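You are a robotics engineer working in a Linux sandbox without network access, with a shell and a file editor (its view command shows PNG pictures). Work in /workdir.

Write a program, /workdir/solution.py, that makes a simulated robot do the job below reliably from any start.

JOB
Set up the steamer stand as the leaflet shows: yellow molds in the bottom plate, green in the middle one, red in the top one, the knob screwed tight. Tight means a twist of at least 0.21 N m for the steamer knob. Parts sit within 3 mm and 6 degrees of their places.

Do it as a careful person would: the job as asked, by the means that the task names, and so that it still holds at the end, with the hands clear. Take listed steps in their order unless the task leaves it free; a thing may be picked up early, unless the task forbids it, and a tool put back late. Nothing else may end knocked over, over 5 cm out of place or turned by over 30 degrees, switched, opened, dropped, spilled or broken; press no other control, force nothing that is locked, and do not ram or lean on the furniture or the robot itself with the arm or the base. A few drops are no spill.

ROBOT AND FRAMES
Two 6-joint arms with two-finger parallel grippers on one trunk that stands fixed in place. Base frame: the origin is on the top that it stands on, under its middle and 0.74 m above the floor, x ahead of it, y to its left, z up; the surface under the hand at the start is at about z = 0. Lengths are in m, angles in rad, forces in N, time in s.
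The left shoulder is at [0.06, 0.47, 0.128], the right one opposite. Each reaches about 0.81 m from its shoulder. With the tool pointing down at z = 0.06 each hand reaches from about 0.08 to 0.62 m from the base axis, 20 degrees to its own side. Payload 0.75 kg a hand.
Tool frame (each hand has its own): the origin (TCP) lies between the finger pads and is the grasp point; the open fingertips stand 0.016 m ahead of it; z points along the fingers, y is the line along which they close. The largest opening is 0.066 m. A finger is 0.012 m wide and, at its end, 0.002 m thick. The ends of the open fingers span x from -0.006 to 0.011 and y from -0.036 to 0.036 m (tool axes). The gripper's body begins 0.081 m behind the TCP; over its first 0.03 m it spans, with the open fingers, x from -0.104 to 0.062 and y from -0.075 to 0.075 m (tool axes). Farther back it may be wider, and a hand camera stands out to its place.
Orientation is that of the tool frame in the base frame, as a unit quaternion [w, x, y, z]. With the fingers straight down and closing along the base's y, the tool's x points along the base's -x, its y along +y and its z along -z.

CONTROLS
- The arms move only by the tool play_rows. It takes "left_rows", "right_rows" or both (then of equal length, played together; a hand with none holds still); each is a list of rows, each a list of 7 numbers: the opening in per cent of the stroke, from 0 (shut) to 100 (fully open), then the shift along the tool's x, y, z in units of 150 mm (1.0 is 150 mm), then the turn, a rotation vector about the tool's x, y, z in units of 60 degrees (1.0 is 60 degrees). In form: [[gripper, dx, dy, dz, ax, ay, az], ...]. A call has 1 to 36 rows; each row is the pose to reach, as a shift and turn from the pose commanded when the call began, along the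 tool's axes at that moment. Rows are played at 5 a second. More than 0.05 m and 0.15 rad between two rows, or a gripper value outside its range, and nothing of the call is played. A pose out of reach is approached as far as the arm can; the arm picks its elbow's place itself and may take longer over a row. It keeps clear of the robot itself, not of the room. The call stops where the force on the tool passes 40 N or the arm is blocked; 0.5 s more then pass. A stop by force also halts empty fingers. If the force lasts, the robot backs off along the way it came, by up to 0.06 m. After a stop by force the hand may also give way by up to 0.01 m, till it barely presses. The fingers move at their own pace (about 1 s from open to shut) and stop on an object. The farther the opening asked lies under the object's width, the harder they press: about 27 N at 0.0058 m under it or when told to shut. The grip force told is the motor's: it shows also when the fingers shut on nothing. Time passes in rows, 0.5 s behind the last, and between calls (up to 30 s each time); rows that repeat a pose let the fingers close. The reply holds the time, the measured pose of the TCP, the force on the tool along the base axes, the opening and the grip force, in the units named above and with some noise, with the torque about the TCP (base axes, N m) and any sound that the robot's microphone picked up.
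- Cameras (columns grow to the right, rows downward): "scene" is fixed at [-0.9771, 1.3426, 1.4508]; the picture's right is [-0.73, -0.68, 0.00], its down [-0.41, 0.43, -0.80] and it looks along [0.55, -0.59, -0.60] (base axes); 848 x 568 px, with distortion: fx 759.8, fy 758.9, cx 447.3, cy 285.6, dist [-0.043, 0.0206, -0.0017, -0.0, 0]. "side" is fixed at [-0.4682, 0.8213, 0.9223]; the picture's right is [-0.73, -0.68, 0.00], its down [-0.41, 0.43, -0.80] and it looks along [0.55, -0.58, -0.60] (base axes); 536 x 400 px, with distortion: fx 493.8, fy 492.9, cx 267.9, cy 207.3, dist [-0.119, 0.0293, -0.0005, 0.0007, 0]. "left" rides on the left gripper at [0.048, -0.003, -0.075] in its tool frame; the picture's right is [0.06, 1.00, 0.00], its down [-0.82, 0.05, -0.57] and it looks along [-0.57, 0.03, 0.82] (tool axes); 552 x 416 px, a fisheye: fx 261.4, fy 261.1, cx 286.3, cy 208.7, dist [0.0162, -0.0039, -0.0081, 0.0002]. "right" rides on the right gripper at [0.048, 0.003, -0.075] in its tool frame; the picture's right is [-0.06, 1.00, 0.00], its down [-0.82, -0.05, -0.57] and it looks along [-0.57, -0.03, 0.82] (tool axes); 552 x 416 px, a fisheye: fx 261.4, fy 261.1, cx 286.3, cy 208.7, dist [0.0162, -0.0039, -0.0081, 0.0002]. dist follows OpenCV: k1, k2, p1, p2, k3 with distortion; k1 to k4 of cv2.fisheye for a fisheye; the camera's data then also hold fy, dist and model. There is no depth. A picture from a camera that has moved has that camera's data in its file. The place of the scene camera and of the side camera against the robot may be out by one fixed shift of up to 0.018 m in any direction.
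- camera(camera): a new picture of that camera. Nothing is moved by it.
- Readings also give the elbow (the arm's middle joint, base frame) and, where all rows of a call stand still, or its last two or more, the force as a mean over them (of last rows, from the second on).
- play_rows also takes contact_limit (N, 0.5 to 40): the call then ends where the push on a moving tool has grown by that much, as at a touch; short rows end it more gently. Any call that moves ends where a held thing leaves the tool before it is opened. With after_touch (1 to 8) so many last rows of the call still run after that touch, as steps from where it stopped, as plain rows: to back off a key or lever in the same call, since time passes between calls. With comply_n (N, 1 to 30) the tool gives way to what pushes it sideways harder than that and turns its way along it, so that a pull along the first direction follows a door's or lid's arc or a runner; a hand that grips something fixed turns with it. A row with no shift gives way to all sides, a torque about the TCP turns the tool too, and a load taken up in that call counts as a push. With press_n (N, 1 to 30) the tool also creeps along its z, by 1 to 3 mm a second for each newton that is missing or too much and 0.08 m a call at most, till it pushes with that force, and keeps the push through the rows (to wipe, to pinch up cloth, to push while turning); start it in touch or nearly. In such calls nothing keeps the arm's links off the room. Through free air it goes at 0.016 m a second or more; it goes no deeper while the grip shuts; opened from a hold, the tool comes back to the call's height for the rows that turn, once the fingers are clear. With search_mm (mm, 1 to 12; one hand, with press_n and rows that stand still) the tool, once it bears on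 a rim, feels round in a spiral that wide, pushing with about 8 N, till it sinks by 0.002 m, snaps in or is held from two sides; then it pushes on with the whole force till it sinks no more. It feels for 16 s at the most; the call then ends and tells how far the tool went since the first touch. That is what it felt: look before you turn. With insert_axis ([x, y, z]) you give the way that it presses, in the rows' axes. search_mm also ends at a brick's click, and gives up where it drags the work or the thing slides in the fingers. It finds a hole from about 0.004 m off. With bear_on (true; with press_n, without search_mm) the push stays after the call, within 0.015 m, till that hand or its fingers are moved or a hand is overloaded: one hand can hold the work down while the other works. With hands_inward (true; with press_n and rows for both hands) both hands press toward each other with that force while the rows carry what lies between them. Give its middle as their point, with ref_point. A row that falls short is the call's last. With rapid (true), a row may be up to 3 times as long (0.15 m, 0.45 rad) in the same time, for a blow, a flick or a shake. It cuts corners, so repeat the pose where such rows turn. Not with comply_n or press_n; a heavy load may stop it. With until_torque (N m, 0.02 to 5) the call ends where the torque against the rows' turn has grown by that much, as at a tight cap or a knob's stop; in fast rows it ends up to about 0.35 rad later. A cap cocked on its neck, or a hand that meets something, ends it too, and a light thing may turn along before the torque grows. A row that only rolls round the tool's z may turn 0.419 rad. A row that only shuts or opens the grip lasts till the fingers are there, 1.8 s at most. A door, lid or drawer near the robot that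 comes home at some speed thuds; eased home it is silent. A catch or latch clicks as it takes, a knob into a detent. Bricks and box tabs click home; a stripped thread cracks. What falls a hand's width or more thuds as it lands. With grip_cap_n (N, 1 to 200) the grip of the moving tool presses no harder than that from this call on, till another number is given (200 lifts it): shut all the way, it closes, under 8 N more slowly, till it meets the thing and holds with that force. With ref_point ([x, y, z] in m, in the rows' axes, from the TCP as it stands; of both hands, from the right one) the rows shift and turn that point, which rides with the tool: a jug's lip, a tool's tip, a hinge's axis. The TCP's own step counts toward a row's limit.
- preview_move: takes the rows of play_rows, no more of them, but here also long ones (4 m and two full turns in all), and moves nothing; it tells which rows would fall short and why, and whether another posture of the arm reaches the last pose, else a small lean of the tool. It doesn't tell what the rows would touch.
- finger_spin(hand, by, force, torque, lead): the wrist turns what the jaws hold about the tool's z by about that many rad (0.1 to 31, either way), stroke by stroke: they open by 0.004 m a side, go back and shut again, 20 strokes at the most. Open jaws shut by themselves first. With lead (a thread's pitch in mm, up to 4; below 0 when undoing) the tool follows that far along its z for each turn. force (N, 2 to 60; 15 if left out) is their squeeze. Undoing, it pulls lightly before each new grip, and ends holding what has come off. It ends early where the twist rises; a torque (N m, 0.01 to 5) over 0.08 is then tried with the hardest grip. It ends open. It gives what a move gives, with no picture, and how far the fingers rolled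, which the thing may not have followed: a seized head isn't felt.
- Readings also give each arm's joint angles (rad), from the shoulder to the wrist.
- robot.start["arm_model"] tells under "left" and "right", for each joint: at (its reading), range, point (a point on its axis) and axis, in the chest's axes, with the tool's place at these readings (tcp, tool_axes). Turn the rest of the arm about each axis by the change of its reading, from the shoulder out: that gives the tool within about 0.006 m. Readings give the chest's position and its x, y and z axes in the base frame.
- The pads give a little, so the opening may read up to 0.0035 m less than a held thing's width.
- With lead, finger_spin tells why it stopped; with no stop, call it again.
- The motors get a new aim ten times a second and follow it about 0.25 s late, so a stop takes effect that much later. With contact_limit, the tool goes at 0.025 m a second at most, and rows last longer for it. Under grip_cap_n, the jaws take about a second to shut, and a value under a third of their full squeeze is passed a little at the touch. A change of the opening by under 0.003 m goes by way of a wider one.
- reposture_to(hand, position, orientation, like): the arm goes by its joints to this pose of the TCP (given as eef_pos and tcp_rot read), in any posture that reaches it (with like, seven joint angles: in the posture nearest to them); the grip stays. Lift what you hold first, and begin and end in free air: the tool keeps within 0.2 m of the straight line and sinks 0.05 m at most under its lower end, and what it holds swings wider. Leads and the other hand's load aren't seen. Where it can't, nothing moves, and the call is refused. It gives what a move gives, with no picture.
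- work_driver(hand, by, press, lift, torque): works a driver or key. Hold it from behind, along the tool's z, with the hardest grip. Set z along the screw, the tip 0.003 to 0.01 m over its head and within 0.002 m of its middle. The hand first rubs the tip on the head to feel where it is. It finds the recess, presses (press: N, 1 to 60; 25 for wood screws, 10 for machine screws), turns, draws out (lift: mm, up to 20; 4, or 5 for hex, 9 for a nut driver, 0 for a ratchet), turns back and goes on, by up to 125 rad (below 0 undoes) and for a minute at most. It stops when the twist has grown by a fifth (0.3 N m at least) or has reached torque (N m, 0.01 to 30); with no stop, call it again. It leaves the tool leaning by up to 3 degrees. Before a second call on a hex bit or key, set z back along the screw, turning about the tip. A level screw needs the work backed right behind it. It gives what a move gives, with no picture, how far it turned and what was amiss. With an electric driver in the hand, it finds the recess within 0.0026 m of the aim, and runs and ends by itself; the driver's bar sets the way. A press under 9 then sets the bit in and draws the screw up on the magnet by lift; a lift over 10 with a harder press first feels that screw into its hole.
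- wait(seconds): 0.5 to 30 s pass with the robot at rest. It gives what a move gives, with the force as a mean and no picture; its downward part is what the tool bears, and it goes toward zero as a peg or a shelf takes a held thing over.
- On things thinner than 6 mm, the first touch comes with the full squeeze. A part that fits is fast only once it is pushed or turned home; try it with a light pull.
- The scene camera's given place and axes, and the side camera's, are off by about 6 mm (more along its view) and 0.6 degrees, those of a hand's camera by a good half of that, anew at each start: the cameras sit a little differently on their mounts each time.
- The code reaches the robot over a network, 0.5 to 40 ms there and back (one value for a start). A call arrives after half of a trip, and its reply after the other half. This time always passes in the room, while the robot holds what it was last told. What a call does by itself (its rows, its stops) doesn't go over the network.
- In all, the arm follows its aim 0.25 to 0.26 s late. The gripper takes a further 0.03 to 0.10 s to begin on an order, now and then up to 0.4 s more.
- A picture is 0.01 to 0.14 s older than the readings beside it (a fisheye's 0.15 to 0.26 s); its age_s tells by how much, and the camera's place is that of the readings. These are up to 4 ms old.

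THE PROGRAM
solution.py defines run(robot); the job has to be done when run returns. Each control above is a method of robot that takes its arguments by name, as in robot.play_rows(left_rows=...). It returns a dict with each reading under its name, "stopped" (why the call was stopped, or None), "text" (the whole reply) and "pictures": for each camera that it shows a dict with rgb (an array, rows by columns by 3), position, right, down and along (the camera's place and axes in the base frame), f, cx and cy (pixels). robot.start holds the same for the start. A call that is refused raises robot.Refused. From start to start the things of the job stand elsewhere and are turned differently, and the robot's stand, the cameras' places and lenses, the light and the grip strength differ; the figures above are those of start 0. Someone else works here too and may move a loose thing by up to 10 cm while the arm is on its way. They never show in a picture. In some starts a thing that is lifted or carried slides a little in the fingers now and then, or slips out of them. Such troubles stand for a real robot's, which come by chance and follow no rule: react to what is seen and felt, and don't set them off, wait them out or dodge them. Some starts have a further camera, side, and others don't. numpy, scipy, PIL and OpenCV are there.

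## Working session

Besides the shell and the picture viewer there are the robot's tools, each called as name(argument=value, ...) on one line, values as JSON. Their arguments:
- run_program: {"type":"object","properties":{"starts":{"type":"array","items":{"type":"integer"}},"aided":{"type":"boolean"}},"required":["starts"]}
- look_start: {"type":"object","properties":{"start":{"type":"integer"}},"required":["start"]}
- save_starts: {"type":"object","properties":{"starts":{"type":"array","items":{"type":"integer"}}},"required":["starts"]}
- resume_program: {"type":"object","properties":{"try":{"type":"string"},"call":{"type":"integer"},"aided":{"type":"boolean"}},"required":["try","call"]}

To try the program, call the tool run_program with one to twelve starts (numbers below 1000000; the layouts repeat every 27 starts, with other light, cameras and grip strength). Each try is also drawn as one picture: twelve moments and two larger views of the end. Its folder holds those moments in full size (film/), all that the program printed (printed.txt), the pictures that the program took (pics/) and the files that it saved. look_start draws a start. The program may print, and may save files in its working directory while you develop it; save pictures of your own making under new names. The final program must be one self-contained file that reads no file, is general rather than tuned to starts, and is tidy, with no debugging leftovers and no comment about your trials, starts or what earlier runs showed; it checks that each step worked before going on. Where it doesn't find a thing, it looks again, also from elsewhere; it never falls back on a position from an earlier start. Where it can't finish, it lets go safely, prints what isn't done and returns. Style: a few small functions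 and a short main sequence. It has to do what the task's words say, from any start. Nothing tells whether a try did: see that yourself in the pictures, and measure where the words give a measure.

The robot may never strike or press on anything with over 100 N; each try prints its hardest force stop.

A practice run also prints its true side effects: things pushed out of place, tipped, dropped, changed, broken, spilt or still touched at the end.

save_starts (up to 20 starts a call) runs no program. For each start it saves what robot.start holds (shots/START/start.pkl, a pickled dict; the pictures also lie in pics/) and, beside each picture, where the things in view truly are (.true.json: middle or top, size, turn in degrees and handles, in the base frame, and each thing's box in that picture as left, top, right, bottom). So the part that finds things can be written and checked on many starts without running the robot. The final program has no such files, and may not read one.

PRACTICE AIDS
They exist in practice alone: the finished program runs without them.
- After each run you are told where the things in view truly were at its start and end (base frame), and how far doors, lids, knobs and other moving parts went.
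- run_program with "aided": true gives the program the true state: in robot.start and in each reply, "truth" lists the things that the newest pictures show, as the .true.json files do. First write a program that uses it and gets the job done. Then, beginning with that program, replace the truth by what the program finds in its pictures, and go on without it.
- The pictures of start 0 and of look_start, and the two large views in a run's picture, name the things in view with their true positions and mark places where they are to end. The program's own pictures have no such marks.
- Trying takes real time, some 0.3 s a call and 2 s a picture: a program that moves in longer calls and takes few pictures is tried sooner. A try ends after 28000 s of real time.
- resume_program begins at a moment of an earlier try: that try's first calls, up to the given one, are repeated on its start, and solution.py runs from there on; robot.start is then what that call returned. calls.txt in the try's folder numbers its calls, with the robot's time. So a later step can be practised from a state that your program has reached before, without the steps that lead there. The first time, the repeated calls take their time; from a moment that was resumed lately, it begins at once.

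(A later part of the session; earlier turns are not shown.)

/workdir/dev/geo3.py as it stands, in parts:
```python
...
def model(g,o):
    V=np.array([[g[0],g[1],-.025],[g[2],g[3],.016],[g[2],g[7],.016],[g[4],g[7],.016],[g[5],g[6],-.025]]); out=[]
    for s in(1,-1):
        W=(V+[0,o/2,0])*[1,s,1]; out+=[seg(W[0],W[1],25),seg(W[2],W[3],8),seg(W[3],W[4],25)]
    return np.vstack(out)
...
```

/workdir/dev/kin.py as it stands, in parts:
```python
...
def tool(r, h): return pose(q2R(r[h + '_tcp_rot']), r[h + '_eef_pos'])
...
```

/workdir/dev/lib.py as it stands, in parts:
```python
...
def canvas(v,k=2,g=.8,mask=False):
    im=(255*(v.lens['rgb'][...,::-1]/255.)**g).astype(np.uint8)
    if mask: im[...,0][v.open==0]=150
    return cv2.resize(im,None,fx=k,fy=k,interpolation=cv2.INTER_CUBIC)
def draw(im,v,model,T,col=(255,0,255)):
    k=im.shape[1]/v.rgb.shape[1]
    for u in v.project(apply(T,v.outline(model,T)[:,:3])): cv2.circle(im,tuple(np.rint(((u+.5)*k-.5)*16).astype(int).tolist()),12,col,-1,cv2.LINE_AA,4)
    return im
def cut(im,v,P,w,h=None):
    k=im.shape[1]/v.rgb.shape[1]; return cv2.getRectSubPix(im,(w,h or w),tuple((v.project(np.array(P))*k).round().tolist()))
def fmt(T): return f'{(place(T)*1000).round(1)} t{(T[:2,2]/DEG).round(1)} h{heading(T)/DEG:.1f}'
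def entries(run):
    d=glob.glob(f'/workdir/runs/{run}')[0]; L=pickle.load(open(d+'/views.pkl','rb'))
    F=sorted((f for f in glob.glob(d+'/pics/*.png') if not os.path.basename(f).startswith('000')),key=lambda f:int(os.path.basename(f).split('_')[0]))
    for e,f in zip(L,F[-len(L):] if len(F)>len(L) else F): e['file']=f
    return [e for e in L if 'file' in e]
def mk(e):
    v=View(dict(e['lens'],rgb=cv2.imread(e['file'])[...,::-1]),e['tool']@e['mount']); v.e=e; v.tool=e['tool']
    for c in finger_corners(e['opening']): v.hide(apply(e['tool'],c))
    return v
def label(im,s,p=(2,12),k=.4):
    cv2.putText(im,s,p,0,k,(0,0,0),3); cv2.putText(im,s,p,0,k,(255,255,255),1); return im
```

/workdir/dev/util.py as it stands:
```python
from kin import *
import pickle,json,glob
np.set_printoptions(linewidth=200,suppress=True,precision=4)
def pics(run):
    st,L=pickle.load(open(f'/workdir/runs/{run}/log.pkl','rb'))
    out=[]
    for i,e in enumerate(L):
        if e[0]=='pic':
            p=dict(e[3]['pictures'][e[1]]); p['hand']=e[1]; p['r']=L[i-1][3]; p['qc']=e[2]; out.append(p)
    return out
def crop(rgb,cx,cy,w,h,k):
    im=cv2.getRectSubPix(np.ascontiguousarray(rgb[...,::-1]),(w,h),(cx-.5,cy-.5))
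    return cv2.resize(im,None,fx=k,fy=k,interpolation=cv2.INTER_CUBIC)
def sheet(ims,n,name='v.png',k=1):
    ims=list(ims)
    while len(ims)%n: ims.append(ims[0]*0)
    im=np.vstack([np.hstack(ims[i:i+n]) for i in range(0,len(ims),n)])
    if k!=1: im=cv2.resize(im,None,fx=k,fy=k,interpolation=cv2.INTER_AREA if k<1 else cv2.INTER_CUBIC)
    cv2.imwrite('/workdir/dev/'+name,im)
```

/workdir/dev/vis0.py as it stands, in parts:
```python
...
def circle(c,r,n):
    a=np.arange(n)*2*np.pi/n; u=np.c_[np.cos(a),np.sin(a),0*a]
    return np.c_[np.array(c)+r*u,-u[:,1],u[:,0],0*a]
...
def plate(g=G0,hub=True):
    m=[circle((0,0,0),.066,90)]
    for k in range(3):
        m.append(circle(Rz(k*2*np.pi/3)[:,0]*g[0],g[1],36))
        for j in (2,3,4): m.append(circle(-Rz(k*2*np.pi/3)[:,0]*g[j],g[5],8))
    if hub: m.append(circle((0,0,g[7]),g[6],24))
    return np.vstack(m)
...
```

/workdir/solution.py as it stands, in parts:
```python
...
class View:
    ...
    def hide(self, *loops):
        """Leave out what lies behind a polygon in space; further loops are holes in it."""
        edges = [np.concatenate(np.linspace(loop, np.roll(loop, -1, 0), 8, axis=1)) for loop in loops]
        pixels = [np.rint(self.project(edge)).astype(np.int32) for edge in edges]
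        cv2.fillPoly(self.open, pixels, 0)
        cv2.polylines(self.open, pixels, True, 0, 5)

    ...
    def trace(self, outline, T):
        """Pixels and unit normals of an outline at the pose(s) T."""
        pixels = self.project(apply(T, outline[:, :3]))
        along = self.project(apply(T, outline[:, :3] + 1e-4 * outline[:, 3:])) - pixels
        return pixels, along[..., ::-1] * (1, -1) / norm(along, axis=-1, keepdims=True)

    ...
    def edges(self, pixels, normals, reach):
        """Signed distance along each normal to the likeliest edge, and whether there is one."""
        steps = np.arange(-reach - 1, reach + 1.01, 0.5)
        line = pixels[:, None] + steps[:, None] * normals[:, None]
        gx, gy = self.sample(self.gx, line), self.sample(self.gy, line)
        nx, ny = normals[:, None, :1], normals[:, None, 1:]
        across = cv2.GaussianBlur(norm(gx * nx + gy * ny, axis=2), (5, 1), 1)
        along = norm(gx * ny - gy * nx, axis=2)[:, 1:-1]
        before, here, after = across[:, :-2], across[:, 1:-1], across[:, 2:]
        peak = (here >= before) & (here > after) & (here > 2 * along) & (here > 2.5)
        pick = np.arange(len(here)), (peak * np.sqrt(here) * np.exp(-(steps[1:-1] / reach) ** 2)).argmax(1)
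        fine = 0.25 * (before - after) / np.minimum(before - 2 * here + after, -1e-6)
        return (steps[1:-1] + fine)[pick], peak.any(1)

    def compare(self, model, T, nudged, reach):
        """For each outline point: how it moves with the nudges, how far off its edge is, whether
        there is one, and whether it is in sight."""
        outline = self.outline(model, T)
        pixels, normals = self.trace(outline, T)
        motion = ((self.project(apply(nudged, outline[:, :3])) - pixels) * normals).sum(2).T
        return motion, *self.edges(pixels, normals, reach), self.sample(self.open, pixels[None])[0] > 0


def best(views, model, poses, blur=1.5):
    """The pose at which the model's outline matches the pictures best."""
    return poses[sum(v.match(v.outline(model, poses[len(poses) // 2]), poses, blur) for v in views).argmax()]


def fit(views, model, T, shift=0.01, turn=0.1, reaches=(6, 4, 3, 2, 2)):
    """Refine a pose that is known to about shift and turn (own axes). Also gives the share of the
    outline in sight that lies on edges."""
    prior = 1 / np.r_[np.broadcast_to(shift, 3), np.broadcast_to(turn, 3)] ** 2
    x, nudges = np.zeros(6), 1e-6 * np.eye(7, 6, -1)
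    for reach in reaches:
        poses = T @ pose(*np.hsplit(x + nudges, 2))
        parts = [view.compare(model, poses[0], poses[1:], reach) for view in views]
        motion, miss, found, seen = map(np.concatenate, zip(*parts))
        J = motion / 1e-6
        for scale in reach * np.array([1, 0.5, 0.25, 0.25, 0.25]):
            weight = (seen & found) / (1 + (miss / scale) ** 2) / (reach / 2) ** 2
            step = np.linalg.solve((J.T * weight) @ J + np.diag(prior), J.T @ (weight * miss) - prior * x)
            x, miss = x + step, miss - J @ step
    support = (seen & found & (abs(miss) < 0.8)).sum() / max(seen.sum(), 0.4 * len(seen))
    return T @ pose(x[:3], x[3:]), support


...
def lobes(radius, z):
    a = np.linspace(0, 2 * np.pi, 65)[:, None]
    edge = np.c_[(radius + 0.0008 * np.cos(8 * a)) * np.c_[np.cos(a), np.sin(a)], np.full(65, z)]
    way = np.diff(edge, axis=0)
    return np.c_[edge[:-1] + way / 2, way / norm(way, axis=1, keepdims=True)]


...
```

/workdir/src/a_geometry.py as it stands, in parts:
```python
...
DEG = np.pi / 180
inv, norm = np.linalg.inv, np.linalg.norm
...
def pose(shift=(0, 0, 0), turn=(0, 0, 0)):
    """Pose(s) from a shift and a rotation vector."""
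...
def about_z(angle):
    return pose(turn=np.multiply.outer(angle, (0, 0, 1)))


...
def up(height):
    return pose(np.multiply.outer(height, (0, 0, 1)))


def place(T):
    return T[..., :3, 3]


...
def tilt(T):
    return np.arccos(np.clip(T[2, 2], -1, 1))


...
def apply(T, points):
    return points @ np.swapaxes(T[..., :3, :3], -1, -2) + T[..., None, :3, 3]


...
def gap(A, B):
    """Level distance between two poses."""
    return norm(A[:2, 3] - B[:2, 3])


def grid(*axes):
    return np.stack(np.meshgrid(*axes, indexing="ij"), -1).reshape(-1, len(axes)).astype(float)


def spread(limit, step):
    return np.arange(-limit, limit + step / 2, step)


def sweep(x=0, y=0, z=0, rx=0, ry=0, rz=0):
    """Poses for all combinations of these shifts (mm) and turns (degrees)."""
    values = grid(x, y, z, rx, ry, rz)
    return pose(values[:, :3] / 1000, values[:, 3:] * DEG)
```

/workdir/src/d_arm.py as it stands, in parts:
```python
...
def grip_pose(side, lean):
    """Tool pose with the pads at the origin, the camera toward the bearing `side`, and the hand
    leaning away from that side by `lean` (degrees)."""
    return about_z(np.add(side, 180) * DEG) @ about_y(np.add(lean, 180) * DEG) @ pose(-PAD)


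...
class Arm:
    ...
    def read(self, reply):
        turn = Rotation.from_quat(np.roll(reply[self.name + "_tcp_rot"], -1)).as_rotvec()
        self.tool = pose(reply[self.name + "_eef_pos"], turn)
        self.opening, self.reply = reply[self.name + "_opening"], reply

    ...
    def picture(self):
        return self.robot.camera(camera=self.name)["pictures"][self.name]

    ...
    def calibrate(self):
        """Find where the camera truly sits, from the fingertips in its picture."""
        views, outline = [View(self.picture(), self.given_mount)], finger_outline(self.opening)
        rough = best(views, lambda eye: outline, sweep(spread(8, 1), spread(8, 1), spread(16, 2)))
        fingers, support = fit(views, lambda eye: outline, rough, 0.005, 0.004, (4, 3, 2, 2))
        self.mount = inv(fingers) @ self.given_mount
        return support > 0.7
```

View /workdir/dev/v.png

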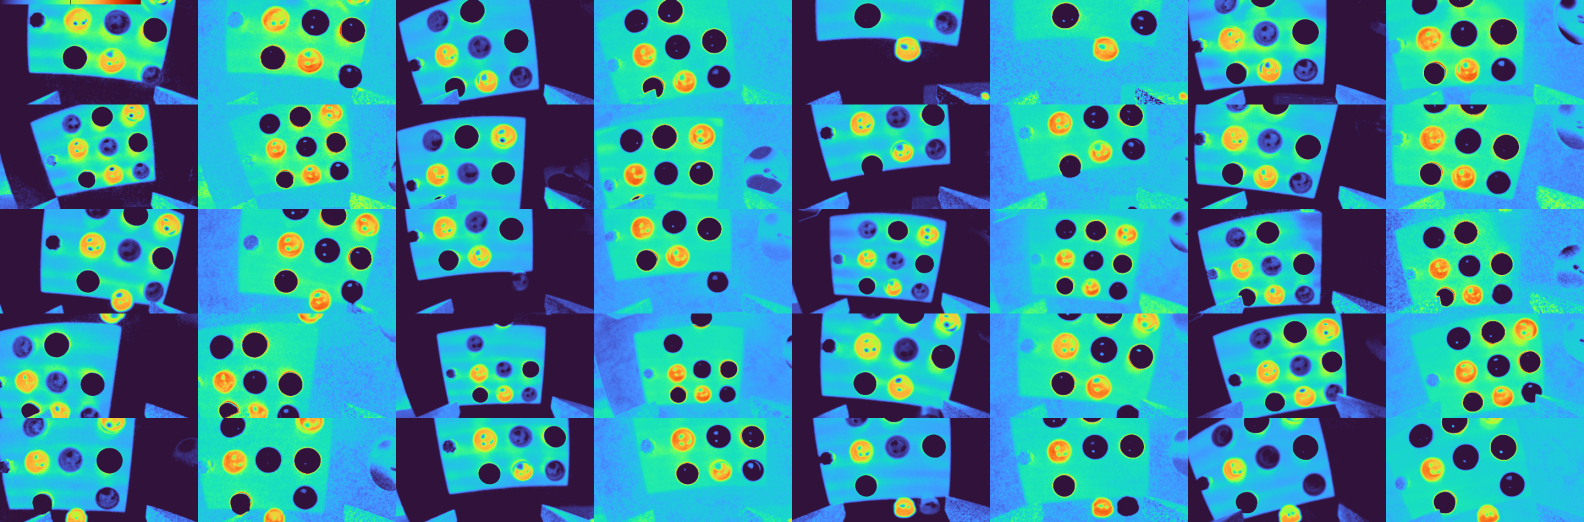

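```bash
cd /workdir; cat > src/b_view.py <<'EOF'
# ---------------------------------------------------------------- pictures
# A model gives a part's outline as seen from an eye: rows of a point, the direction of the edge
# there, and its sort. PLAIN is any edge; the other sorts are darker or of that colour inside.

PLAIN, DARK, YELLOW, GREEN, RED = range(5)


def likeness(rgb):
    """For each pixel and each sort, how much it looks like it (over 0.5: it does). PLAIN is grey."""
    top = rgb.max(2)
    grey = rgb[(rgb.min(2) > 0.7 * top) & (top > 50) & (top < 245)]
    r, g, b = np.moveaxis(rgb / np.median(grey / grey.mean(1, keepdims=True), 0), 2, 0)
    top = np.maximum(r, g) + 10
    plain = 0.85 - abs(r - b) / top - abs(r - g) / top
    dark = np.minimum(1.25 - top / np.median(grey), plain + 0.15)
    return np.dstack([plain, dark, (np.minimum(g, 2 * r - g) - b) / top + 0.03, (g - r) / top + 0.25, (r - g) / top])


class View:
    """A hand camera's picture with the camera's pose."""

    def __init__(self, picture, camera):
        self.lens, self.camera = picture, camera
        self.rgb = cv2.GaussianBlur(picture["rgb"].astype(np.float32), (0, 0), 0.7)
        self.like = likeness(self.rgb)
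        tone = 16 * np.sqrt(self.rgb + 15)
        self.slopes = [cv2.Scharr(image, -1, 1, 0) / 32 + 1j * cv2.Scharr(image, -1, 0, 1) / 32
                       for image in (tone, np.dstack([2 * tone.max(2), -150 * self.like[..., 2:].clip(0.2, 0.8)]))]
        v, u = np.indices(self.rgb.shape[:2])
        self.open = (np.hypot(u - picture["cx"], v - picture["cy"]) < 1.05 * picture["f"]).astype(np.uint8)

    def project(self, points):
        """Pixels as complex numbers: column + i row."""
        x, y, z = np.moveaxis((points - place(self.camera)) @ self.camera[:3, :3], -1, 0).astype(np.float32)
        r = np.hypot(x, y) + 1e-9
        angle = np.arctan2(r, z)
        scale = angle * np.polyval(np.float32([*self.lens["dist"][::-1], 1]), angle ** 2) / r
        return self.lens["cx"] + self.lens["f"] * scale * x + 1j * (self.lens["cy"] + self.lens["fy"] * scale * y)

    def hide(self, *loops):
        """Leave out what lies behind a polygon in space; further loops are holes in it."""
        edges = [self.project(np.concatenate(np.linspace(loop, np.roll(loop, -1, 0), 8, axis=1))) for loop in loops]
        pixels = [np.rint(np.c_[edge.real, edge.imag]).astype(np.int32) for edge in edges]
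        cv2.fillPoly(self.open, pixels, 0)
        cv2.polylines(self.open, pixels, True, 0, 5)

    @staticmethod
    def sample(image, pixels):
        if np.iscomplexobj(image):
            return View.sample(image.real, pixels) + 1j * View.sample(image.imag, pixels)
        return cv2.remap(image, np.float32(pixels.real), np.float32(pixels.imag), cv2.INTER_LINEAR)

    def share(self, sort, points):
        """For each row of points, the share that is in sight and looks like this sort."""
        return self.sample(np.float32(self.like[..., sort] > 0.5) * self.open, self.project(points)).mean(1)

    def outline(self, model, T):
        return model(place(inv(T) @ self.camera))

    def trace(self, outline, T):
        """Pixels and unit normals of an outline at the pose(s) T."""
        pixels = self.project(apply(T, outline[:, :3]))
        along = self.project(apply(T, outline[:, :3] + 5e-4 * outline[:, 3:6])) - pixels
        return pixels, -1j * along / (abs(along) + 1e-9)

    def field(self, blur):
        """Blurred directions of the edges of each sort; the angle of PLAIN ones is doubled."""
        plain, signed = (self.slopes[0] ** 2).sum(2), self.slopes[1] * abs(self.slopes[1])
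        field = np.dstack([plain, signed])
        field *= self.open[..., None] / (abs(field) + 20)
        return cv2.GaussianBlur(field.view(np.float32), (0, 0), blur).view(np.complex64)

    def match(self, field, model, poses):
        """How well the outline follows the picture's edges at each of many like poses."""
        outline = self.outline(model, poses[len(poses) // 2])
        outline = outline[::1 + len(outline) // 100]
        sorts = outline[:, 6].astype(int)
        pixels, normals = self.trace(outline, poses)
        rows, columns = [np.rint(p).astype(int).clip(0, n - 1) for p, n in zip((pixels.imag, pixels.real), field.shape)]
        return (field[rows, columns, sorts] * np.where(sorts, normals, normals ** 2).conj()).real.mean(1)

    def edges(self, pixels, normals, sorts, reach):
        """Signed distance along each normal to the likeliest edge, and whether there is one."""
        steps, each = np.arange(-reach - 1, reach + 1.01, 0.5), np.arange(len(pixels))
        plain, signed = [self.sample(slope, pixels[:, None] + steps * normals[:, None]) * normals.conj()[:, None, None]
                         for slope in self.slopes]
        slope = np.where(sorts[:, None], signed[each, :, sorts - 1], norm(plain.real, axis=2) + 1j * norm(plain.imag, axis=2))
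        across = cv2.GaussianBlur(slope.real.clip(0), (5, 1), 1)
        before, here, after = across[:, :-2], across[:, 1:-1], across[:, 2:]
        peak = (here >= before) & (here > after) & (here > 2 * abs(slope.imag[:, 1:-1])) & (here > 2.5)
        pick = each, (peak * np.sqrt(here) * np.exp(-(steps[1:-1] / reach) ** 2)).argmax(1)
        fine = 0.25 * (before - after) / np.minimum(before - 2 * here + after, -1e-6)
        return (steps[1:-1] + fine)[pick], peak.any(1)

    def compare(self, model, T, nudged, reach):
        """For each outline point: how it moves with the nudges, how far off its edge is, whether
        there is one, and whether it is in sight."""
        outline = self.outline(model, T)
        pixels, normals = self.trace(outline, T)
        motion = ((self.project(apply(nudged, outline[:, :3])) - pixels) * normals.conj()).real.T
        miss, found = self.edges(pixels, normals, outline[:, 6].astype(int), reach)
        return motion, miss, found, self.sample(self.open, pixels[None])[0] > 0


def best(views, model, poses, blur=1.5):
    """The pose at which the model's outline matches the pictures best."""
    return poses[sum(view.match(view.field(blur), model, poses) for view in views).argmax()]


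def fit(views, model, T, shift=0.01, turn=0.1, reaches=(6, 4, 3, 2, 2)):
    """Refine a pose that is known to about shift and turn (own axes). Also gives the share of the
    outline in sight that lies on edges."""
    prior = 1 / np.r_[np.broadcast_to(shift, 3), np.broadcast_to(turn, 3)] ** 2
    x, nudge = np.zeros(6), 2e-4
    for reach in reaches:
        poses = T @ pose(*np.hsplit(x + nudge * np.eye(7, 6, -1), 2))
        motion, miss, found, seen = map(np.concatenate, zip(*[v.compare(model, poses[0], poses[1:], reach) for v in views]))
        J = motion / nudge
        for scale in reach * np.array([1, 0.5, 0.25, 0.25, 0.25]):
            weight = (seen & found) / (1 + (miss / scale) ** 2) / (reach / 2) ** 2
            step = np.linalg.solve((J.T * weight) @ J + np.diag(prior), J.T @ (weight * miss) - prior * x)
            x, miss = x + step, miss - J @ step
    support = (seen & found & (abs(miss) < 0.8)).sum() / max(seen.sum(), 0.4 * len(seen))
    return T @ pose(x[:3], x[3:]), support


EOF
cat > src/c_models.py <<'EOF'
# ---------------------------------------------------------------- the parts' shapes

ROD, COLLAR, TIER = 0.181, 0.03, 0.045                  # heights of the rod, the collar and a plate with its hub
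HOLES = about_z(np.array([0, 120, 240]) * DEG) @ pose((0.04, 0, 0))
MOLD = np.array([(12, -14), (16.2, -9), (17.8, -0.5), (21, 0), (21, 13)]) / 1000    # radius and height
KNOB = np.array([(8, -28), (8, -7.5), (15.2, -7), (15.2, 4), (12.5, 7)]) / 1000
FINGER = np.array([(16.8, 19.5, -25), (8.5, 2.2, 16), (8.5, 0, 16), (-1.3, 0, 16), (-16.1, 4.1, -25),
                   (-32, 8, -70), (30, 8, -85), (42, 45, -60), (33, 30, -42), (19, 24, -36)]) / 1000


def ring(radius, z, count, centre=(0, 0), lobes=0):
    way = np.exp(1j * np.linspace(0, 2 * np.pi, count, endpoint=False))
    edge = complex(*centre) + way * (radius + lobes * (way ** 8).real)
    along = way * (1j - 8 * lobes / radius * (way ** 8).imag)
    return np.c_[edge.real, edge.imag, np.full(count, z), along.real, along.imag, np.zeros((count, 2))]


def line(start, end, count):
    way = np.subtract(end, start)
    return np.c_[start + np.linspace(0.1, 0.9, count)[:, None] * way, np.tile([*way / norm(way), PLAIN], (count, 1))]


def flanks(radius, low, high, eye, count):
    """The two sides of a cylinder."""
    toward, half = np.arctan2(eye[1], eye[0]), np.arccos(min(1, radius / norm(eye[:2])))
    sides = [radius * np.array([np.cos(a), np.sin(a)]) for a in (toward - half, toward + half)]
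    return np.vstack([line((*side, low), (*side, high), count) for side in sides])


def facing(circle, eye):
    """Which points of a ring lie on the side toward the eye."""
    return (np.cross(circle[:, 3:6], (0, 0, 1)) * (eye - circle[:, :3])).sum(1) > 0


def passing(outline, eye, profile):
    """The outline's points whose lines of sight miss a body of this profile."""
    z = np.r_[profile[:, 1], np.linspace(*profile[[0, -1], 1], 28)][:, None, None]
    way = eye - outline[:, :3]
    distance = norm(outline[:, :2] + way[:, :2] * (z - outline[:, 2:3]) / way[:, 2:], axis=2)
    return (distance > np.interp(z[:, 0], profile[:, 1], profile[:, 0]) - 0.0001).all(0)


def enclosing(outline, eye, z, sort):
    """The outline as the border, of this sort, round the point at height z on the axis."""
    outward = (np.cross(outline[:, 3:6], outline[:, :3] - eye) * (outline[:, :3] - (0, 0, z))).sum(1)
    return np.c_[outline[:, :3], outline[:, 3:6] * np.sign(outward)[:, None], np.full(len(outline), sort)]


def finger_corners(opening):
    return [(FINGER + (0, opening / 2, 0)) * (1, side, 1) for side in (1, -1)]


def finger_outline(opening, eye):
    return np.vstack([line(c[i], c[i + 1], count) for c in finger_corners(opening)
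                      for i, count in ((0, 25), (2, 8), (3, 25))])


def plate_outline(eye):
    """Origin in the middle of the upper face, x toward one of the large holes."""
    parts = [ring(0.066, 0, 90)]
    for hole in HOLES[:, :2, 3]:
        parts += [ring(0.0191, 0, 36, hole)] + [ring(0.0025, 0, 8, -k * hole) for k in (0.7, 1.05, 1.4)]
    face = np.vstack(parts)
    return np.vstack([face[passing(face, eye, grid(0.01, (0, 0.042)))], ring(0.0041, 0.042, 20)])


def rod_outline(plates, eye):
    """The rod and the topmost hub or collar; origin at the rod's tip."""
    hub = COLLAR + plates * TIER - ROD
    thread, tip = ring(0.0038, -0.02, 16 * (plates < 3)), ring(0.0027, 0, 16)
    return np.vstack([flanks(0.0039, hub, 0, eye, 36 - 9 * plates), thread[facing(thread, eye)], tip[~facing(tip, eye)],
                      flanks(0.009 if plates else 0.0096, hub - 0.027, hub, eye, 8)])


def foot_outline(eye):
    """Origin under the middle of the disc."""
    collar = np.vstack([ring(0.0096, z, 24) for z in (0.005, COLLAR)])
    rod = rod_outline(0, eye - (0, 0, ROD)) + (0, 0, ROD, 0, 0, 0, 0)
    return np.vstack([ring(0.058, 0.004, 96), collar[facing(collar, eye)], rod])


def mold_outline(colour, eye):
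    """Origin in the middle of the shoulder that rests on the plate."""
    body = np.vstack([ring(r, z, 48) for r, z in MOLD] + [flanks(0.021, 0, 0.013, eye, 5)])
    mouth = ring(0.0194, 0.013, 48 * (eye[2] > 0.02))
    return np.vstack([enclosing(body[passing(body, eye, MOLD)], eye, 0.003, colour), enclosing(mouth, eye, 0.013, DARK)])


def knob_outline(eye):
    """Origin in the middle of the head, x toward one of the eight lobes."""
    smooth, lobed = [np.vstack([ring(r, z, int(r * 4300), lobes=depth * (r > 0.01)) for r, z in KNOB]
                               + [flanks(0.008, -0.028, -0.007, eye, 8)]) for depth in (0, 0.0008)]
    return enclosing(lobed[passing(smooth, eye, KNOB)], eye, 0, DARK)


EOF
cat > src/e_parts.py <<'EOF'
# ---------------------------------------------------------------- finding the parts

def attitudes(tilts, step, turns=0):
    """A part tipped by each of the tilts toward bearings about `step` apart, and turned (degrees)."""
    tipped = [pose(turn=t * DEG * ring(1, 0, 1 + int(360 * np.sin(t * DEG) / step))[:, :3]) for t in tilts]
    return (np.concatenate(tipped)[:, None] @ sweep(rz=turns)).reshape(-1, 4, 4)


def grips(height, sides, leans):
    return up(height) @ grip_pose(*grid(sides, leans).T)


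def beads(radius, z, size):
    return np.c_[ring(radius - size, z, 10)[:, :3], np.full(10, size)]


Kind = namedtuple("Kind", "name count model colour rest attitudes posts balls width grips period")
FOOT = Kind("foot", 1, foot_outline, PLAIN, 0, attitudes((0, 1.5, 3), 1.5), [(0.058, 0.005), (0.01, COLLAR), (0.004, ROD)],
            beads(0.058, 0.003, 0.003), 0.008, grips(0.15, 0, (-30, -40)), 10)
PLATE = Kind("plate", 3, plate_outline, PLAIN, 0.011, attitudes((0, 8), 8, range(0, 120, 6)), [(0.066, 0), (0.009, 0.042)],
             np.vstack([beads(r, 0.004, 0.012) for r in (0.066, 0.046, 0.024)]), 0.018,
             grips(0.026, spread(20, 10), (-35, -40)), 120)
CAP = Kind("knob", 1, knob_outline, DARK, 0.036, attitudes((0, 95), 15, range(0, 45, 9)), [(0.016, 0.007)],
           grid(0, 0, (-0.02, 0), 0.012), 0.031, grips(-0.001, 22.5, (-25, -30, -35)), 45)
MOLDS = [Kind(name + " mold", 3, partial(mold_outline, colour), colour, 0.022, attitudes(range(0, 181, 15), 17), [(0.021, 0.013)],
              beads(0.02, -0.005, 0.009), 0.042, grips(0.0085, 0, range(-70, 46, 5)), 10)
         for name, colour in (("yellow", YELLOW), ("green", GREEN), ("red", RED))]

Part = namedtuple("Part", "kind pose support")


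def locate(view, kind, guess):
    """The part that lies, in any attitude, within a few millimetres of a place."""
    field = view.field(max(1.5, 0.4 / norm(place(guess) - place(view.camera))))
    trials = guess @ sweep(spread(6, 2), spread(6, 2)) @ kind.attitudes[:, None]
    scores = np.array([view.match(field, kind.model, poses) for poses in trials])
    fits = [fit([view], kind.model, trials[i, scores[i].argmax()], 0.005, 0.2) for i in np.argsort(-scores.max(1))[:5]]
    return Part(kind, *max(fits, key=lambda result: result[1]))


def spot(view, kind, places):
    """The parts of one kind that the picture shows at any of these places."""
    radius = kind.posts[0][0]
    if kind.colour:
        disc, halo = [np.vstack([ring(k * radius, 0, 12)[:, :3] for k in sizes]) for sizes in ((0.5, 0.75, 0.95), [1.5])]
        scores = view.share(kind.colour, apply(places, disc)) - view.share(kind.colour, apply(places, halo)) / 2 - 0.5
    else:
        scores = view.match(view.field(2), lambda eye: ring(radius, 0.002, 48), places) - 0.3
    parts = []
    for _ in range(kind.count + 3):
        if scores.max() > 0:
            guess = places[scores.argmax()]
            parts.append(locate(view, kind, guess))
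            scores[gap(places, guess) < min(1.5 * radius, 0.04)] = 0
    return parts


EOF
python3 - <<'EOF'
p='/workdir/src/a_geometry.py'; s=open(p).read()
s=s.replace("return norm(A[:2, 3] - B[:2, 3])","return norm(A[..., :2, 3] - B[..., :2, 3], axis=-1)")
open(p,'w').write(s)
p='/workdir/src/d_arm.py'; s=open(p).read()
s=s.replace("views, outline = [View(self.picture(), self.given_mount)], finger_outline(self.opening)","views, model = [View(self.picture(), self.given_mount)], partial(finger_outline, self.opening)").replace("lambda eye: outline","model")
open(p,'w').write(s)
EOF
cd dev; cat > t2.py <<'EOF'
from lib import *
ims=[];t0=time.time()
for r in (5,9,10,14,51):
    for e in entries(f'010_start{r}')[8:]:
        v=mk(e); M=[t for t in e['truth'] if 'batter' in t['name']]
        t=min(M,key=lambda t:norm(np.array(t['centre'][:2])-v.tool[:2,3]))
        if t['tilt']<3 and r!=10: continue
        P=sum([spot(v,k,pose((*t['centre'][:2],.022))@sweep(spread(15,3),spread(15,3))) for k in MOLDS],[])
        im=canvas(v,1.5,1)
        if P:
            p=max(P,key=lambda p:p.support); draw(im,v,p.kind.model,p.pose)
            ims.append(label(label(cut(im,v,place(p.pose),190),f"{r} {t['tilt']} {tilt(p.pose)/DEG:.0f} s{p.support:.2f}"),str(((place(p.pose)-t['centre'])*1000).round(1)),(2,185)))
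        else: ims.append(cut(im,v,t['centre'],190))
print(time.time()-t0,len(ims)); sheet(ims,8)
EOF
python3 t2.py
```

```text
/workdir/dev/lib.py:11: ComplexWarning: Casting complex values to real discards the imaginary part
  for u in v.project(apply(T,v.outline(model,T)[:,:3])): cv2.circle(im,tuple(np.rint(((u+.5)*k-.5)*16).astype(int).tolist()),12,col,-1,cv2.LINE_AA,4)
Traceback (most recent call last):
  File "/workdir/dev/t2.py", line 11, in <module>
    p=max(P,key=lambda p:p.support); draw(im,v,p.kind.model,p.pose)
                                     ~~~~^^^^^^^^^^^^^^^^^^^^^^^^^^
  File "/workdir/dev/lib.py", line 11, in draw
    for u in v.project(apply(T,v.outline(model,T)[:,:3])): cv2.circle(im,tuple(np.rint(((u+.5)*k-.5)*16).astype(int).tolist()),12,col,-1,cv2.LINE_AA,4)
                                                                         ~~~~~^^^^^^^^^^^^^^^^^^^^^^^^^^^^^^^^^^^^^^^^^^^^^^^^
TypeError: 'int' object is not iterable
```

View /workdir/dev/v.png

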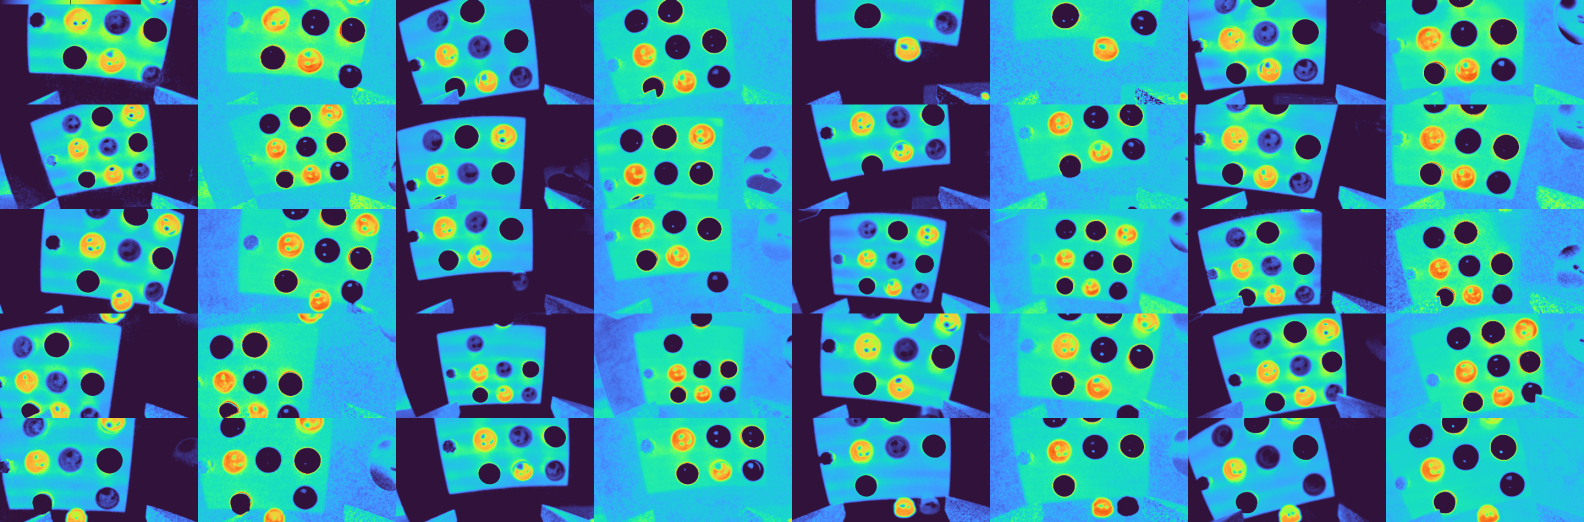

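```bash
cd /workdir/dev; python3 - <<'EOF'
s=open('lib.py').read()
s=s.replace("for u in v.project(apply(T,v.outline(model,T)[:,:3])):","for u in xy(v.project(apply(T,v.outline(model,T)[:,:3]))):").replace("(v.project(np.array(P))*k)","(xy(v.project(np.array(P)))*k)")
s+="def xy(c): return np.stack([c.real,c.imag],-1)\n"
open('lib.py','w').write(s)
EOF
python3 t2.py
```

```text
18.41515827178955 39
```

View /workdir/dev/v.png

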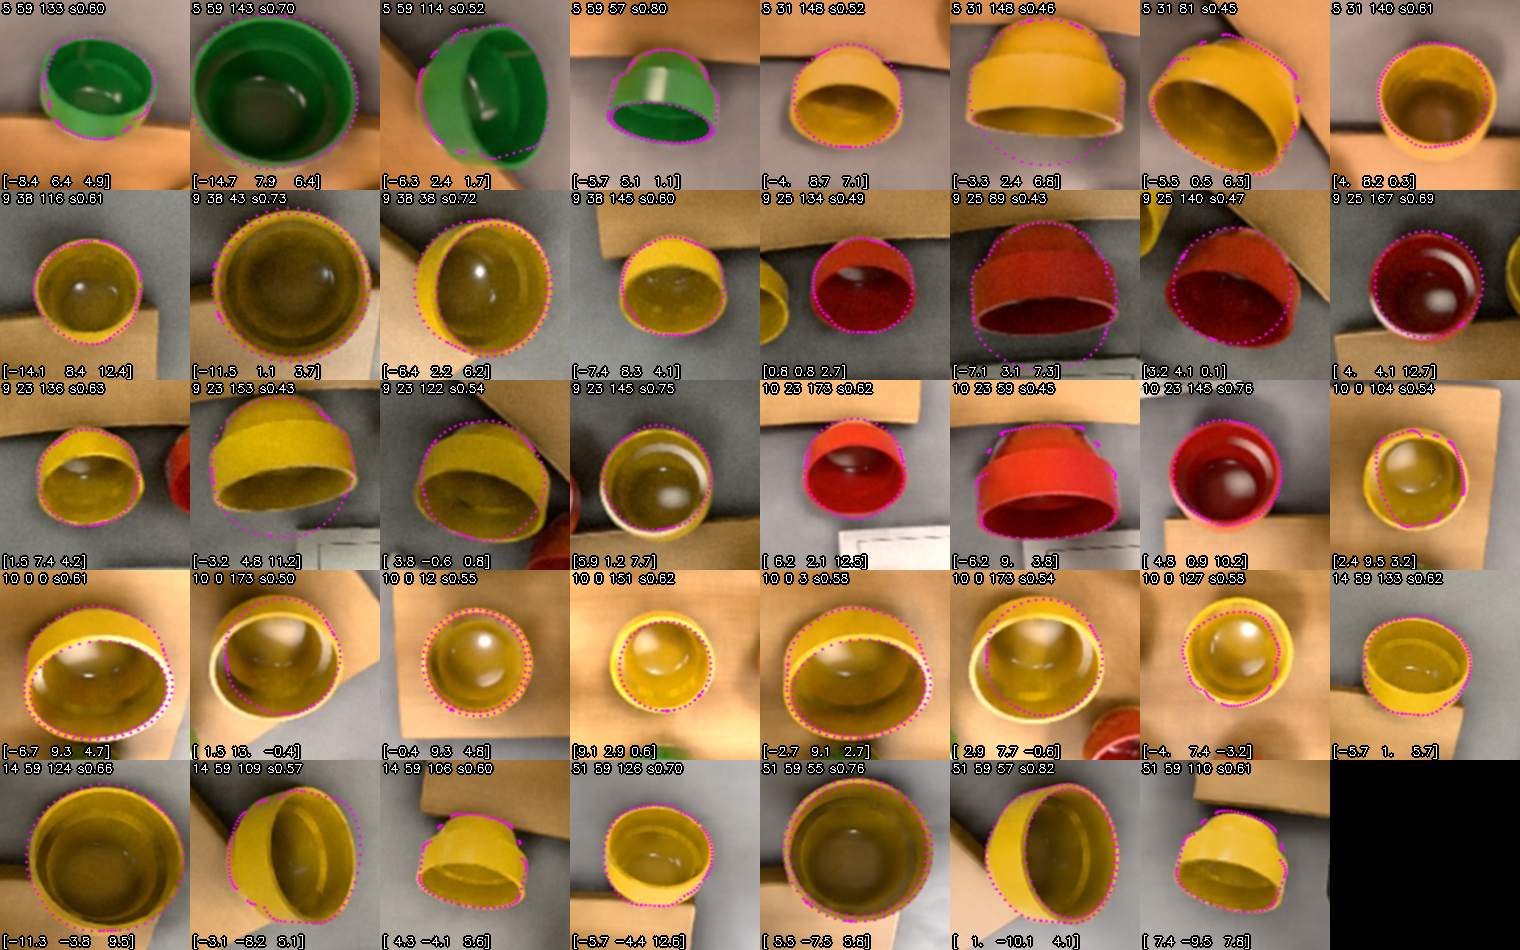

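```bash
cd /workdir/dev; sed -i 's/mouth = ring(0.0194, 0.013, 48 \* (eye\[2\] > 0.02))/mouth = ring(0.0194, 0.013, 48)/' ../src/c_models.py; python3 t2.py
```

```text
16.50804042816162 39
```

View /workdir/dev/v.png

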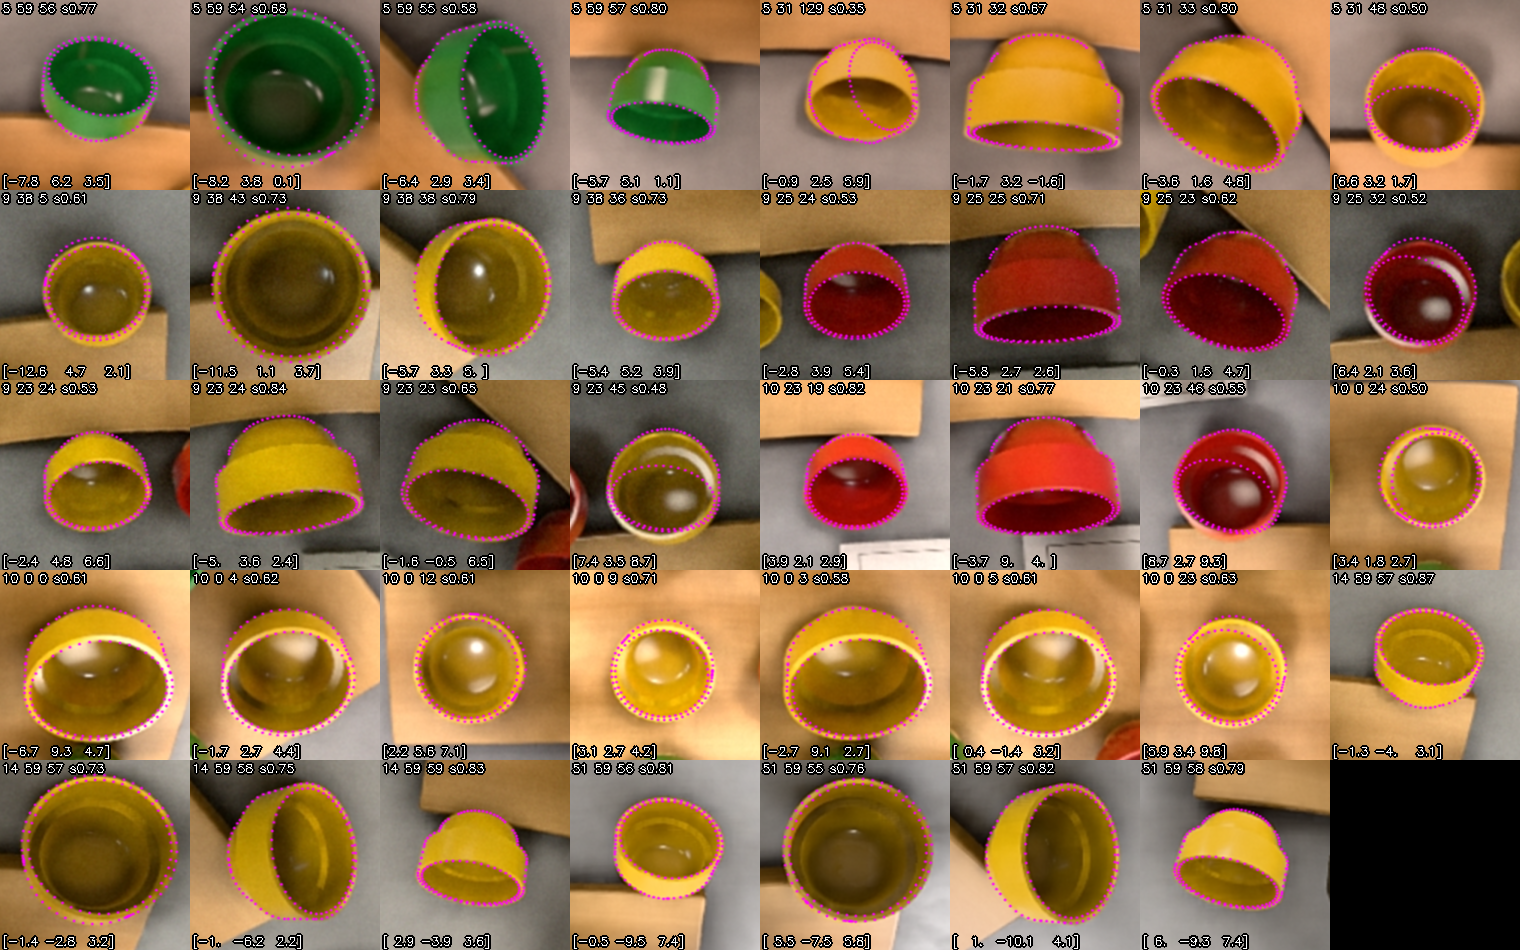

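```bash
cd /workdir/dev; cat > t3.py <<'EOF'
from lib import *
def mo(R,m,top,side,H,colour,eye):
    P=np.array([(12,-14),(16.5,-9),(18.3,12.5-H),(R,13-H),(R,13)])/1000
    body=np.vstack([ring(r,z,48) for r,z in P[:-1]]+[flanks(R/1000,0,.013,eye,5)]); rim=ring(*P[-1],48)
    o=[enclosing(body[passing(body,eye,P)],eye,.003,colour*side),enclosing(ring(m/1000,.013,48),eye,.013,DARK)]
    if top>=0:o.append(enclosing(rim[passing(rim,eye,P)],eye,.003,colour*top))
    return np.vstack(o)
D=[]
for r in (5,9,10,14,35,51):
    for e in entries(f'010_start{r}')[8:]:
        v=mk(e)
        for t in e['truth']:
            if 'batter' in t['name'] and t['tilt']==0 and norm(t['centre']-place(v.camera))<.17 and norm(t['centre'][:2]-v.tool[:2,3])<.08:
                T=pose(t['centre']); sh=[v.share(c,apply(T,ring(.015,0,12)[:,:3])[None])[0] for c in (2,3,4)]
                if max(sh)>.7: c=2+int(np.argmax(sh)); D.append((v,c,T,best([v],partial(mo,21.8,20,1,1,13,c),T@sweep(spread(12,1),spread(12,1)),2.5)))
print(len(D))
for a in [(21,19.4,1,1,13),(22,20,1,1,13),(22,20,0,1,13),(22,20,0,0,13),(22,20,-1,1,13),(22,20,-1,0,13),(21.8,20.2,0,0,13),(21.5,20,0,0,13),(21.5,19.7,0,0,13),(21.5,19.7,0,0,12),(21.5,19.7,0,0,14),(21,19.4,0,0,13),(21,19.1,0,0,13)]:
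    o=[]
    for v,c,T,G in D:
        F,s=fit([v],partial(mo,*a,c),G,.01,.2); o.append((s,(F[2,3]-T[2,3])*1000,tilt(F)/DEG))
    o=np.array(o); print(a,'support',np.percentile(o[:,0],[10,50]).round(2),'z',np.percentile(o[:,1],[10,50,90]).round(1),'tilt',np.percentile(o[:,2],[50,90]).round(1))
EOF
python3 t3.py
```

```text
35
(21, 19.4, 1, 1, 13) support [0.5  0.66] z [-0.7  2.6  5.1] tilt [2.7 5.7]
(22, 20, 1, 1, 13) support [0.56 0.64] z [-5.   0.1  2. ] tilt [2.8 4.7]
(22, 20, 0, 1, 13) support [0.58 0.74] z [-5.7 -0.4  1.3] tilt [2.4 8.1]
(22, 20, 0, 0, 13) support [0.58 0.81] z [-4.7 -0.9  1.1] tilt [2.3 6.3]
(22, 20, -1, 1, 13) support [0.66 0.78] z [-2.8 -0.3  1.7] tilt [3.3 9. ]
(22, 20, -1, 0, 13) support [0.75 0.91] z [-2.5 -0.9  1.5] tilt [2.4 5. ]
(21.8, 20.2, 0, 0, 13) support [0.55 0.76] z [-4.5 -0.4  1.1] tilt [2.7 7.4]
(21.5, 20, 0, 0, 13) support [0.55 0.72] z [-4.   0.9  2.2] tilt [2.5 8.2]
(21.5, 19.7, 0, 0, 13) support [0.56 0.84] z [-3.7  1.1  2.9] tilt [2.6 7.7]
(21.5, 19.7, 0, 0, 12) support [0.55 0.81] z [-3.3  1.5  3.4] tilt [2.6 8.2]
(21.5, 19.7, 0, 0, 14) support [0.56 0.78] z [-3.7  0.8  2.7] tilt [2.5 6.9]
(21, 19.4, 0, 0, 13) support [0.52 0.78] z [-2.   3.1  4.7] tilt [3.  9.1]
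(21, 19.1, 0, 0, 13) support [0.59 0.8 ] z [-0.7  3.2  5.1] tilt [2.9 6.8]
```

```bash
cd /workdir/dev; python3 - <<'EOF'
p='../src/b_view.py'; s=open(p).read()
a=s.index("        steps, each ="); b=s.index("        across = cv2")
s=s[:a]+'''        steps = np.arange(-reach - 1, reach + 1.01, 0.5)
        plain, signed = [self.sample(slope, pixels[:, None] + steps * normals[:, None]) * normals.conj()[:, None, None]
                         for slope in self.slopes]
        slope = np.where(dark[:, None], signed[..., 0], norm(plain.real, axis=2) + 1j * norm(plain.imag, axis=2))
'''+s[b:]
s=s.replace("pick = each, (","pick = np.arange(len(pixels)), (").replace("def edges(self, pixels, normals, sorts, reach)","def edges(self, pixels, normals, dark, reach)").replace("normals, outline[:, 6].astype(int), reach)","normals, outline[:, 6] == DARK, reach)")
open(p,'w').write(s)
p='../src/c_models.py'; s=open(p).read()
s=s.replace("[(12, -14), (16.2, -9), (17.8, -0.5), (21, 0), (21, 13)]","[(11.5, -14), (16, -9), (18.2, -0.5), (21.8, 0), (21.8, 13)]")
s=s.replace("[ring(r, z, 48) for r, z in MOLD] + [flanks(0.021,","[ring(r, z, 16 if z > 0 else 48) for r, z in MOLD] + [flanks(0.0218,").replace("ring(0.0194,","ring(0.0198,")
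open(p,'w').write(s)
p='../src/e_parts.py'; s=open(p).read()
s=s.replace('''    fits = [fit([view], kind.model, trials[i, scores[i].argmax()], 0.005, 0.2) for i in np.argsort(-scores.max(1))[:5]]
    return Part(kind, *max(fits, key=lambda result: result[1]))''','''    likely = {0, *np.argsort(-scores.max(1))[:6]}
    parts = [Part(kind, *fit([view], kind.model, trials[i, scores[i].argmax()], 0.005, 0.2)) for i in likely]
    return max(parts, key=lambda part: part.support + 0.1 * (tilt(part.pose) < 12 * DEG))''').replace("(0.021, 0.013)","(0.022, 0.013)")
open(p,'w').write(s)
EOF
python3 t2.py
cat > t4.py <<'EOF'
from lib import *
import sys
NAME={'foot':'steamer foot','plate':'steamer plate','knob':'steamer knob'}
for r in sys.argv[1:]:
    for e in entries(r)[:8]:
        if e['tag']!='run' : continue
        v=mk(e); t0=time.time(); out=[]
        if np.allclose(e['mount'][:3,3],(.048,0,-.075),atol=.0035) and abs(e['mount'][2,3]+.075)<.0003: continue
        for k in ([FOOT,PLATE] if e['hand']=='left' else [CAP,*MOLDS]):
            ys=range(-100,560,4) if e['hand']=='left' else range(-520,100,4)
            P=spot(v,k,up(k.rest)@sweep(range(80,530,4),ys))
            for p in P:
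                T=[t for t in e['truth'] if t['name']==NAME.get(k.name,'batter mold')]
                t=min(T,key=lambda t:norm(t['centre'][:2]-p.pose[:2,3]),default=None)
                d=norm(t['centre'][:2]-p.pose[:2,3]) if t else 9
                out.append(f"{k.name[0]}{p.support*100:.0f}"+(f"({d*1000:.0f}|{tilt(p.pose)/DEG-t['tilt']:.0f})" if d<.025 else 'X'))
        print(r[-3:],e['hand'][0],f'{time.time()-t0:.0f}s',*out)
EOF
python3 t4.py 010_start5 010_start9 010_start10 > o1 & python3 t4.py 010_start14 010_start35 010_start51 > o2; wait; cat o1 o2
```

```text
16.034024953842163 39
rt5 l 2s f36X f55(18|4) f63X f28X p85(24|4) p87X p77X
rt5 l 2s f35X f69(14|4) f35X f33X p99(21|5) p93X p86X
rt5 l 2s f25X f38X p95(20|5) p76X p26X
rt5 r 4s k4X k88X k13X y69(19|4) y77(9|21) y70(18|44) g65(6|166) g70(21|4) r70(8|11) r67(5|6) r78(20|6)
rt5 r 4s k39X k38X k23X k14X y71(2|4) y78(17|0) y59(11|32) g62(5|4) g70(15|-1) g67(15|3) r83(12|171) r72(7|3)
rt5 r 3s k43X k14X k96(16|2) k18X y69(16|158) y83(8|3) g78(15|169) g62X r80(21|2) r71(22|146)
rt9 l 2s f60(24|6) f27X f17X p85X p60X
rt9 l 2s f74X f25X f18X p97X p94X p98X p23X
rt9 l 2s f52X f24X p91X p98X p16X
rt9 r 4s k30X k87(13|1) k39X k16X y84(10|4) y87(5|3) g63(11|3) g62(5|3) g64(9|5) r75(14|2) r79(11|144) r76(9|135)
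rt9 r 4s k41X k18X k33X k24X y86(8|83) y73(8|149) y67(17|3) g53(13|2) g48(17|115) g60(10|2) r89(8|11) r63(15|120)
rt9 r 2s k96(5|5) y72(9|3) y70(4|8) g88(6|9) g62(9|9) r61(8|-0) r73(6|7)
t10 l 1s f64(14|2) p94(22|2) p83X
t10 l 2s f67X p85(22|3) p88(19|3) p89(12|4) p42X
t10 l 2s f62(25|4) f46X p98(11|3) p94(23|2) p23X
t10 r 3s k94(19|3) k32X y76(18|5) y74(15|156) g69(20|4) g75(16|11) g65(19|23) r61(17|6) r53(17|54) r69(15|4)
t10 r 4s k7X k31X k14X k42X y67(13|2) y69(8|6) y68(16|3) g57(15|5) g67(12|2) r71(11|-0) r74(15|8) r55(12|3)
t10 r 2s k100(13|10) y72(14|165) y63(10|8) y72(14|130) g73(13|9) g59(8|4) r74(10|8)
t14 l 1s f60(12|2) f35X f24X p93(18|2) p77(22|1)
t14 l 2s f70(12|3) f28X p96(15|2) p80(14|3) p96(9|2) p32X
t14 l 1s p92(12|3)
t14 r 5s k87(10|2) k28X k15X k36X y84(8|1) y85(9|1) y72(4|35) g64(10|4) g81(8|9) g73(7|9) r74(9|5) r74(8|2) r90(8|3)
t14 r 4s k18X k13X k25X k21X y78(7|162) y76(9|5) y73(5|1) g62(7|1) g66(1|16) g59(7|3) r86(3|10) r64(6|3)
t14 r 2s k32X k29X y73(1|1) g71(4|1) g59(1|2) r74(1|0)
t35 l 2s f66(12|3) f46X f29X p92X p71X
t35 l 2s f30X p92X p74(19|3) p17X
t35 l 2s f72(22|5) p98(18|3) p32X p99X
t35 r 3s k84X y86X y75(25|7) y67(23|9) g66(23|0) g70X g59(22|12) r66X r71(24|4) r63(24|10)
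t35 r 4s k15X k35X k38X k40X y79(24|133) y72(14|5) y67(23|11) g62X g67(17|5) g42(16|6) r57(22|6) r51(19|8)
t35 r 2s k90(20|2) y72(17|7) y64(14|6) g74(15|4) g55(13|11) r77(15|15) r56(12|2)
t51 l 2s f67(15|4) f39X f34X p71(21|4) p91(18|3) p86(21|4)
t51 l 2s f75(12|4) f31X f29X f25X p98(15|3) p93(18|3) p94(18|4)
t51 l 1s p96(15|3) p90(18|3) p98(15|3)
t51 r 4s k90(23|3) k24X k16X k26X y84(22|1) y91(22|7) y89(12|56) g78(22|16) g71(24|4) g60(19|5) r73(20|2) r78(19|3) r77(22|5)
t51 r 4s k4X k93(18|2) k16X k15X y77(17|4) y79(18|7) y93(10|42) g60(19|3) g55(9|10) r69(14|3) r61(15|4) r77(18|6)
t51 r 2s k89(13|3) y78(11|12) y66(10|6) g74(12|10) g74(4|13) r68(9|2) r76(7|14)
```

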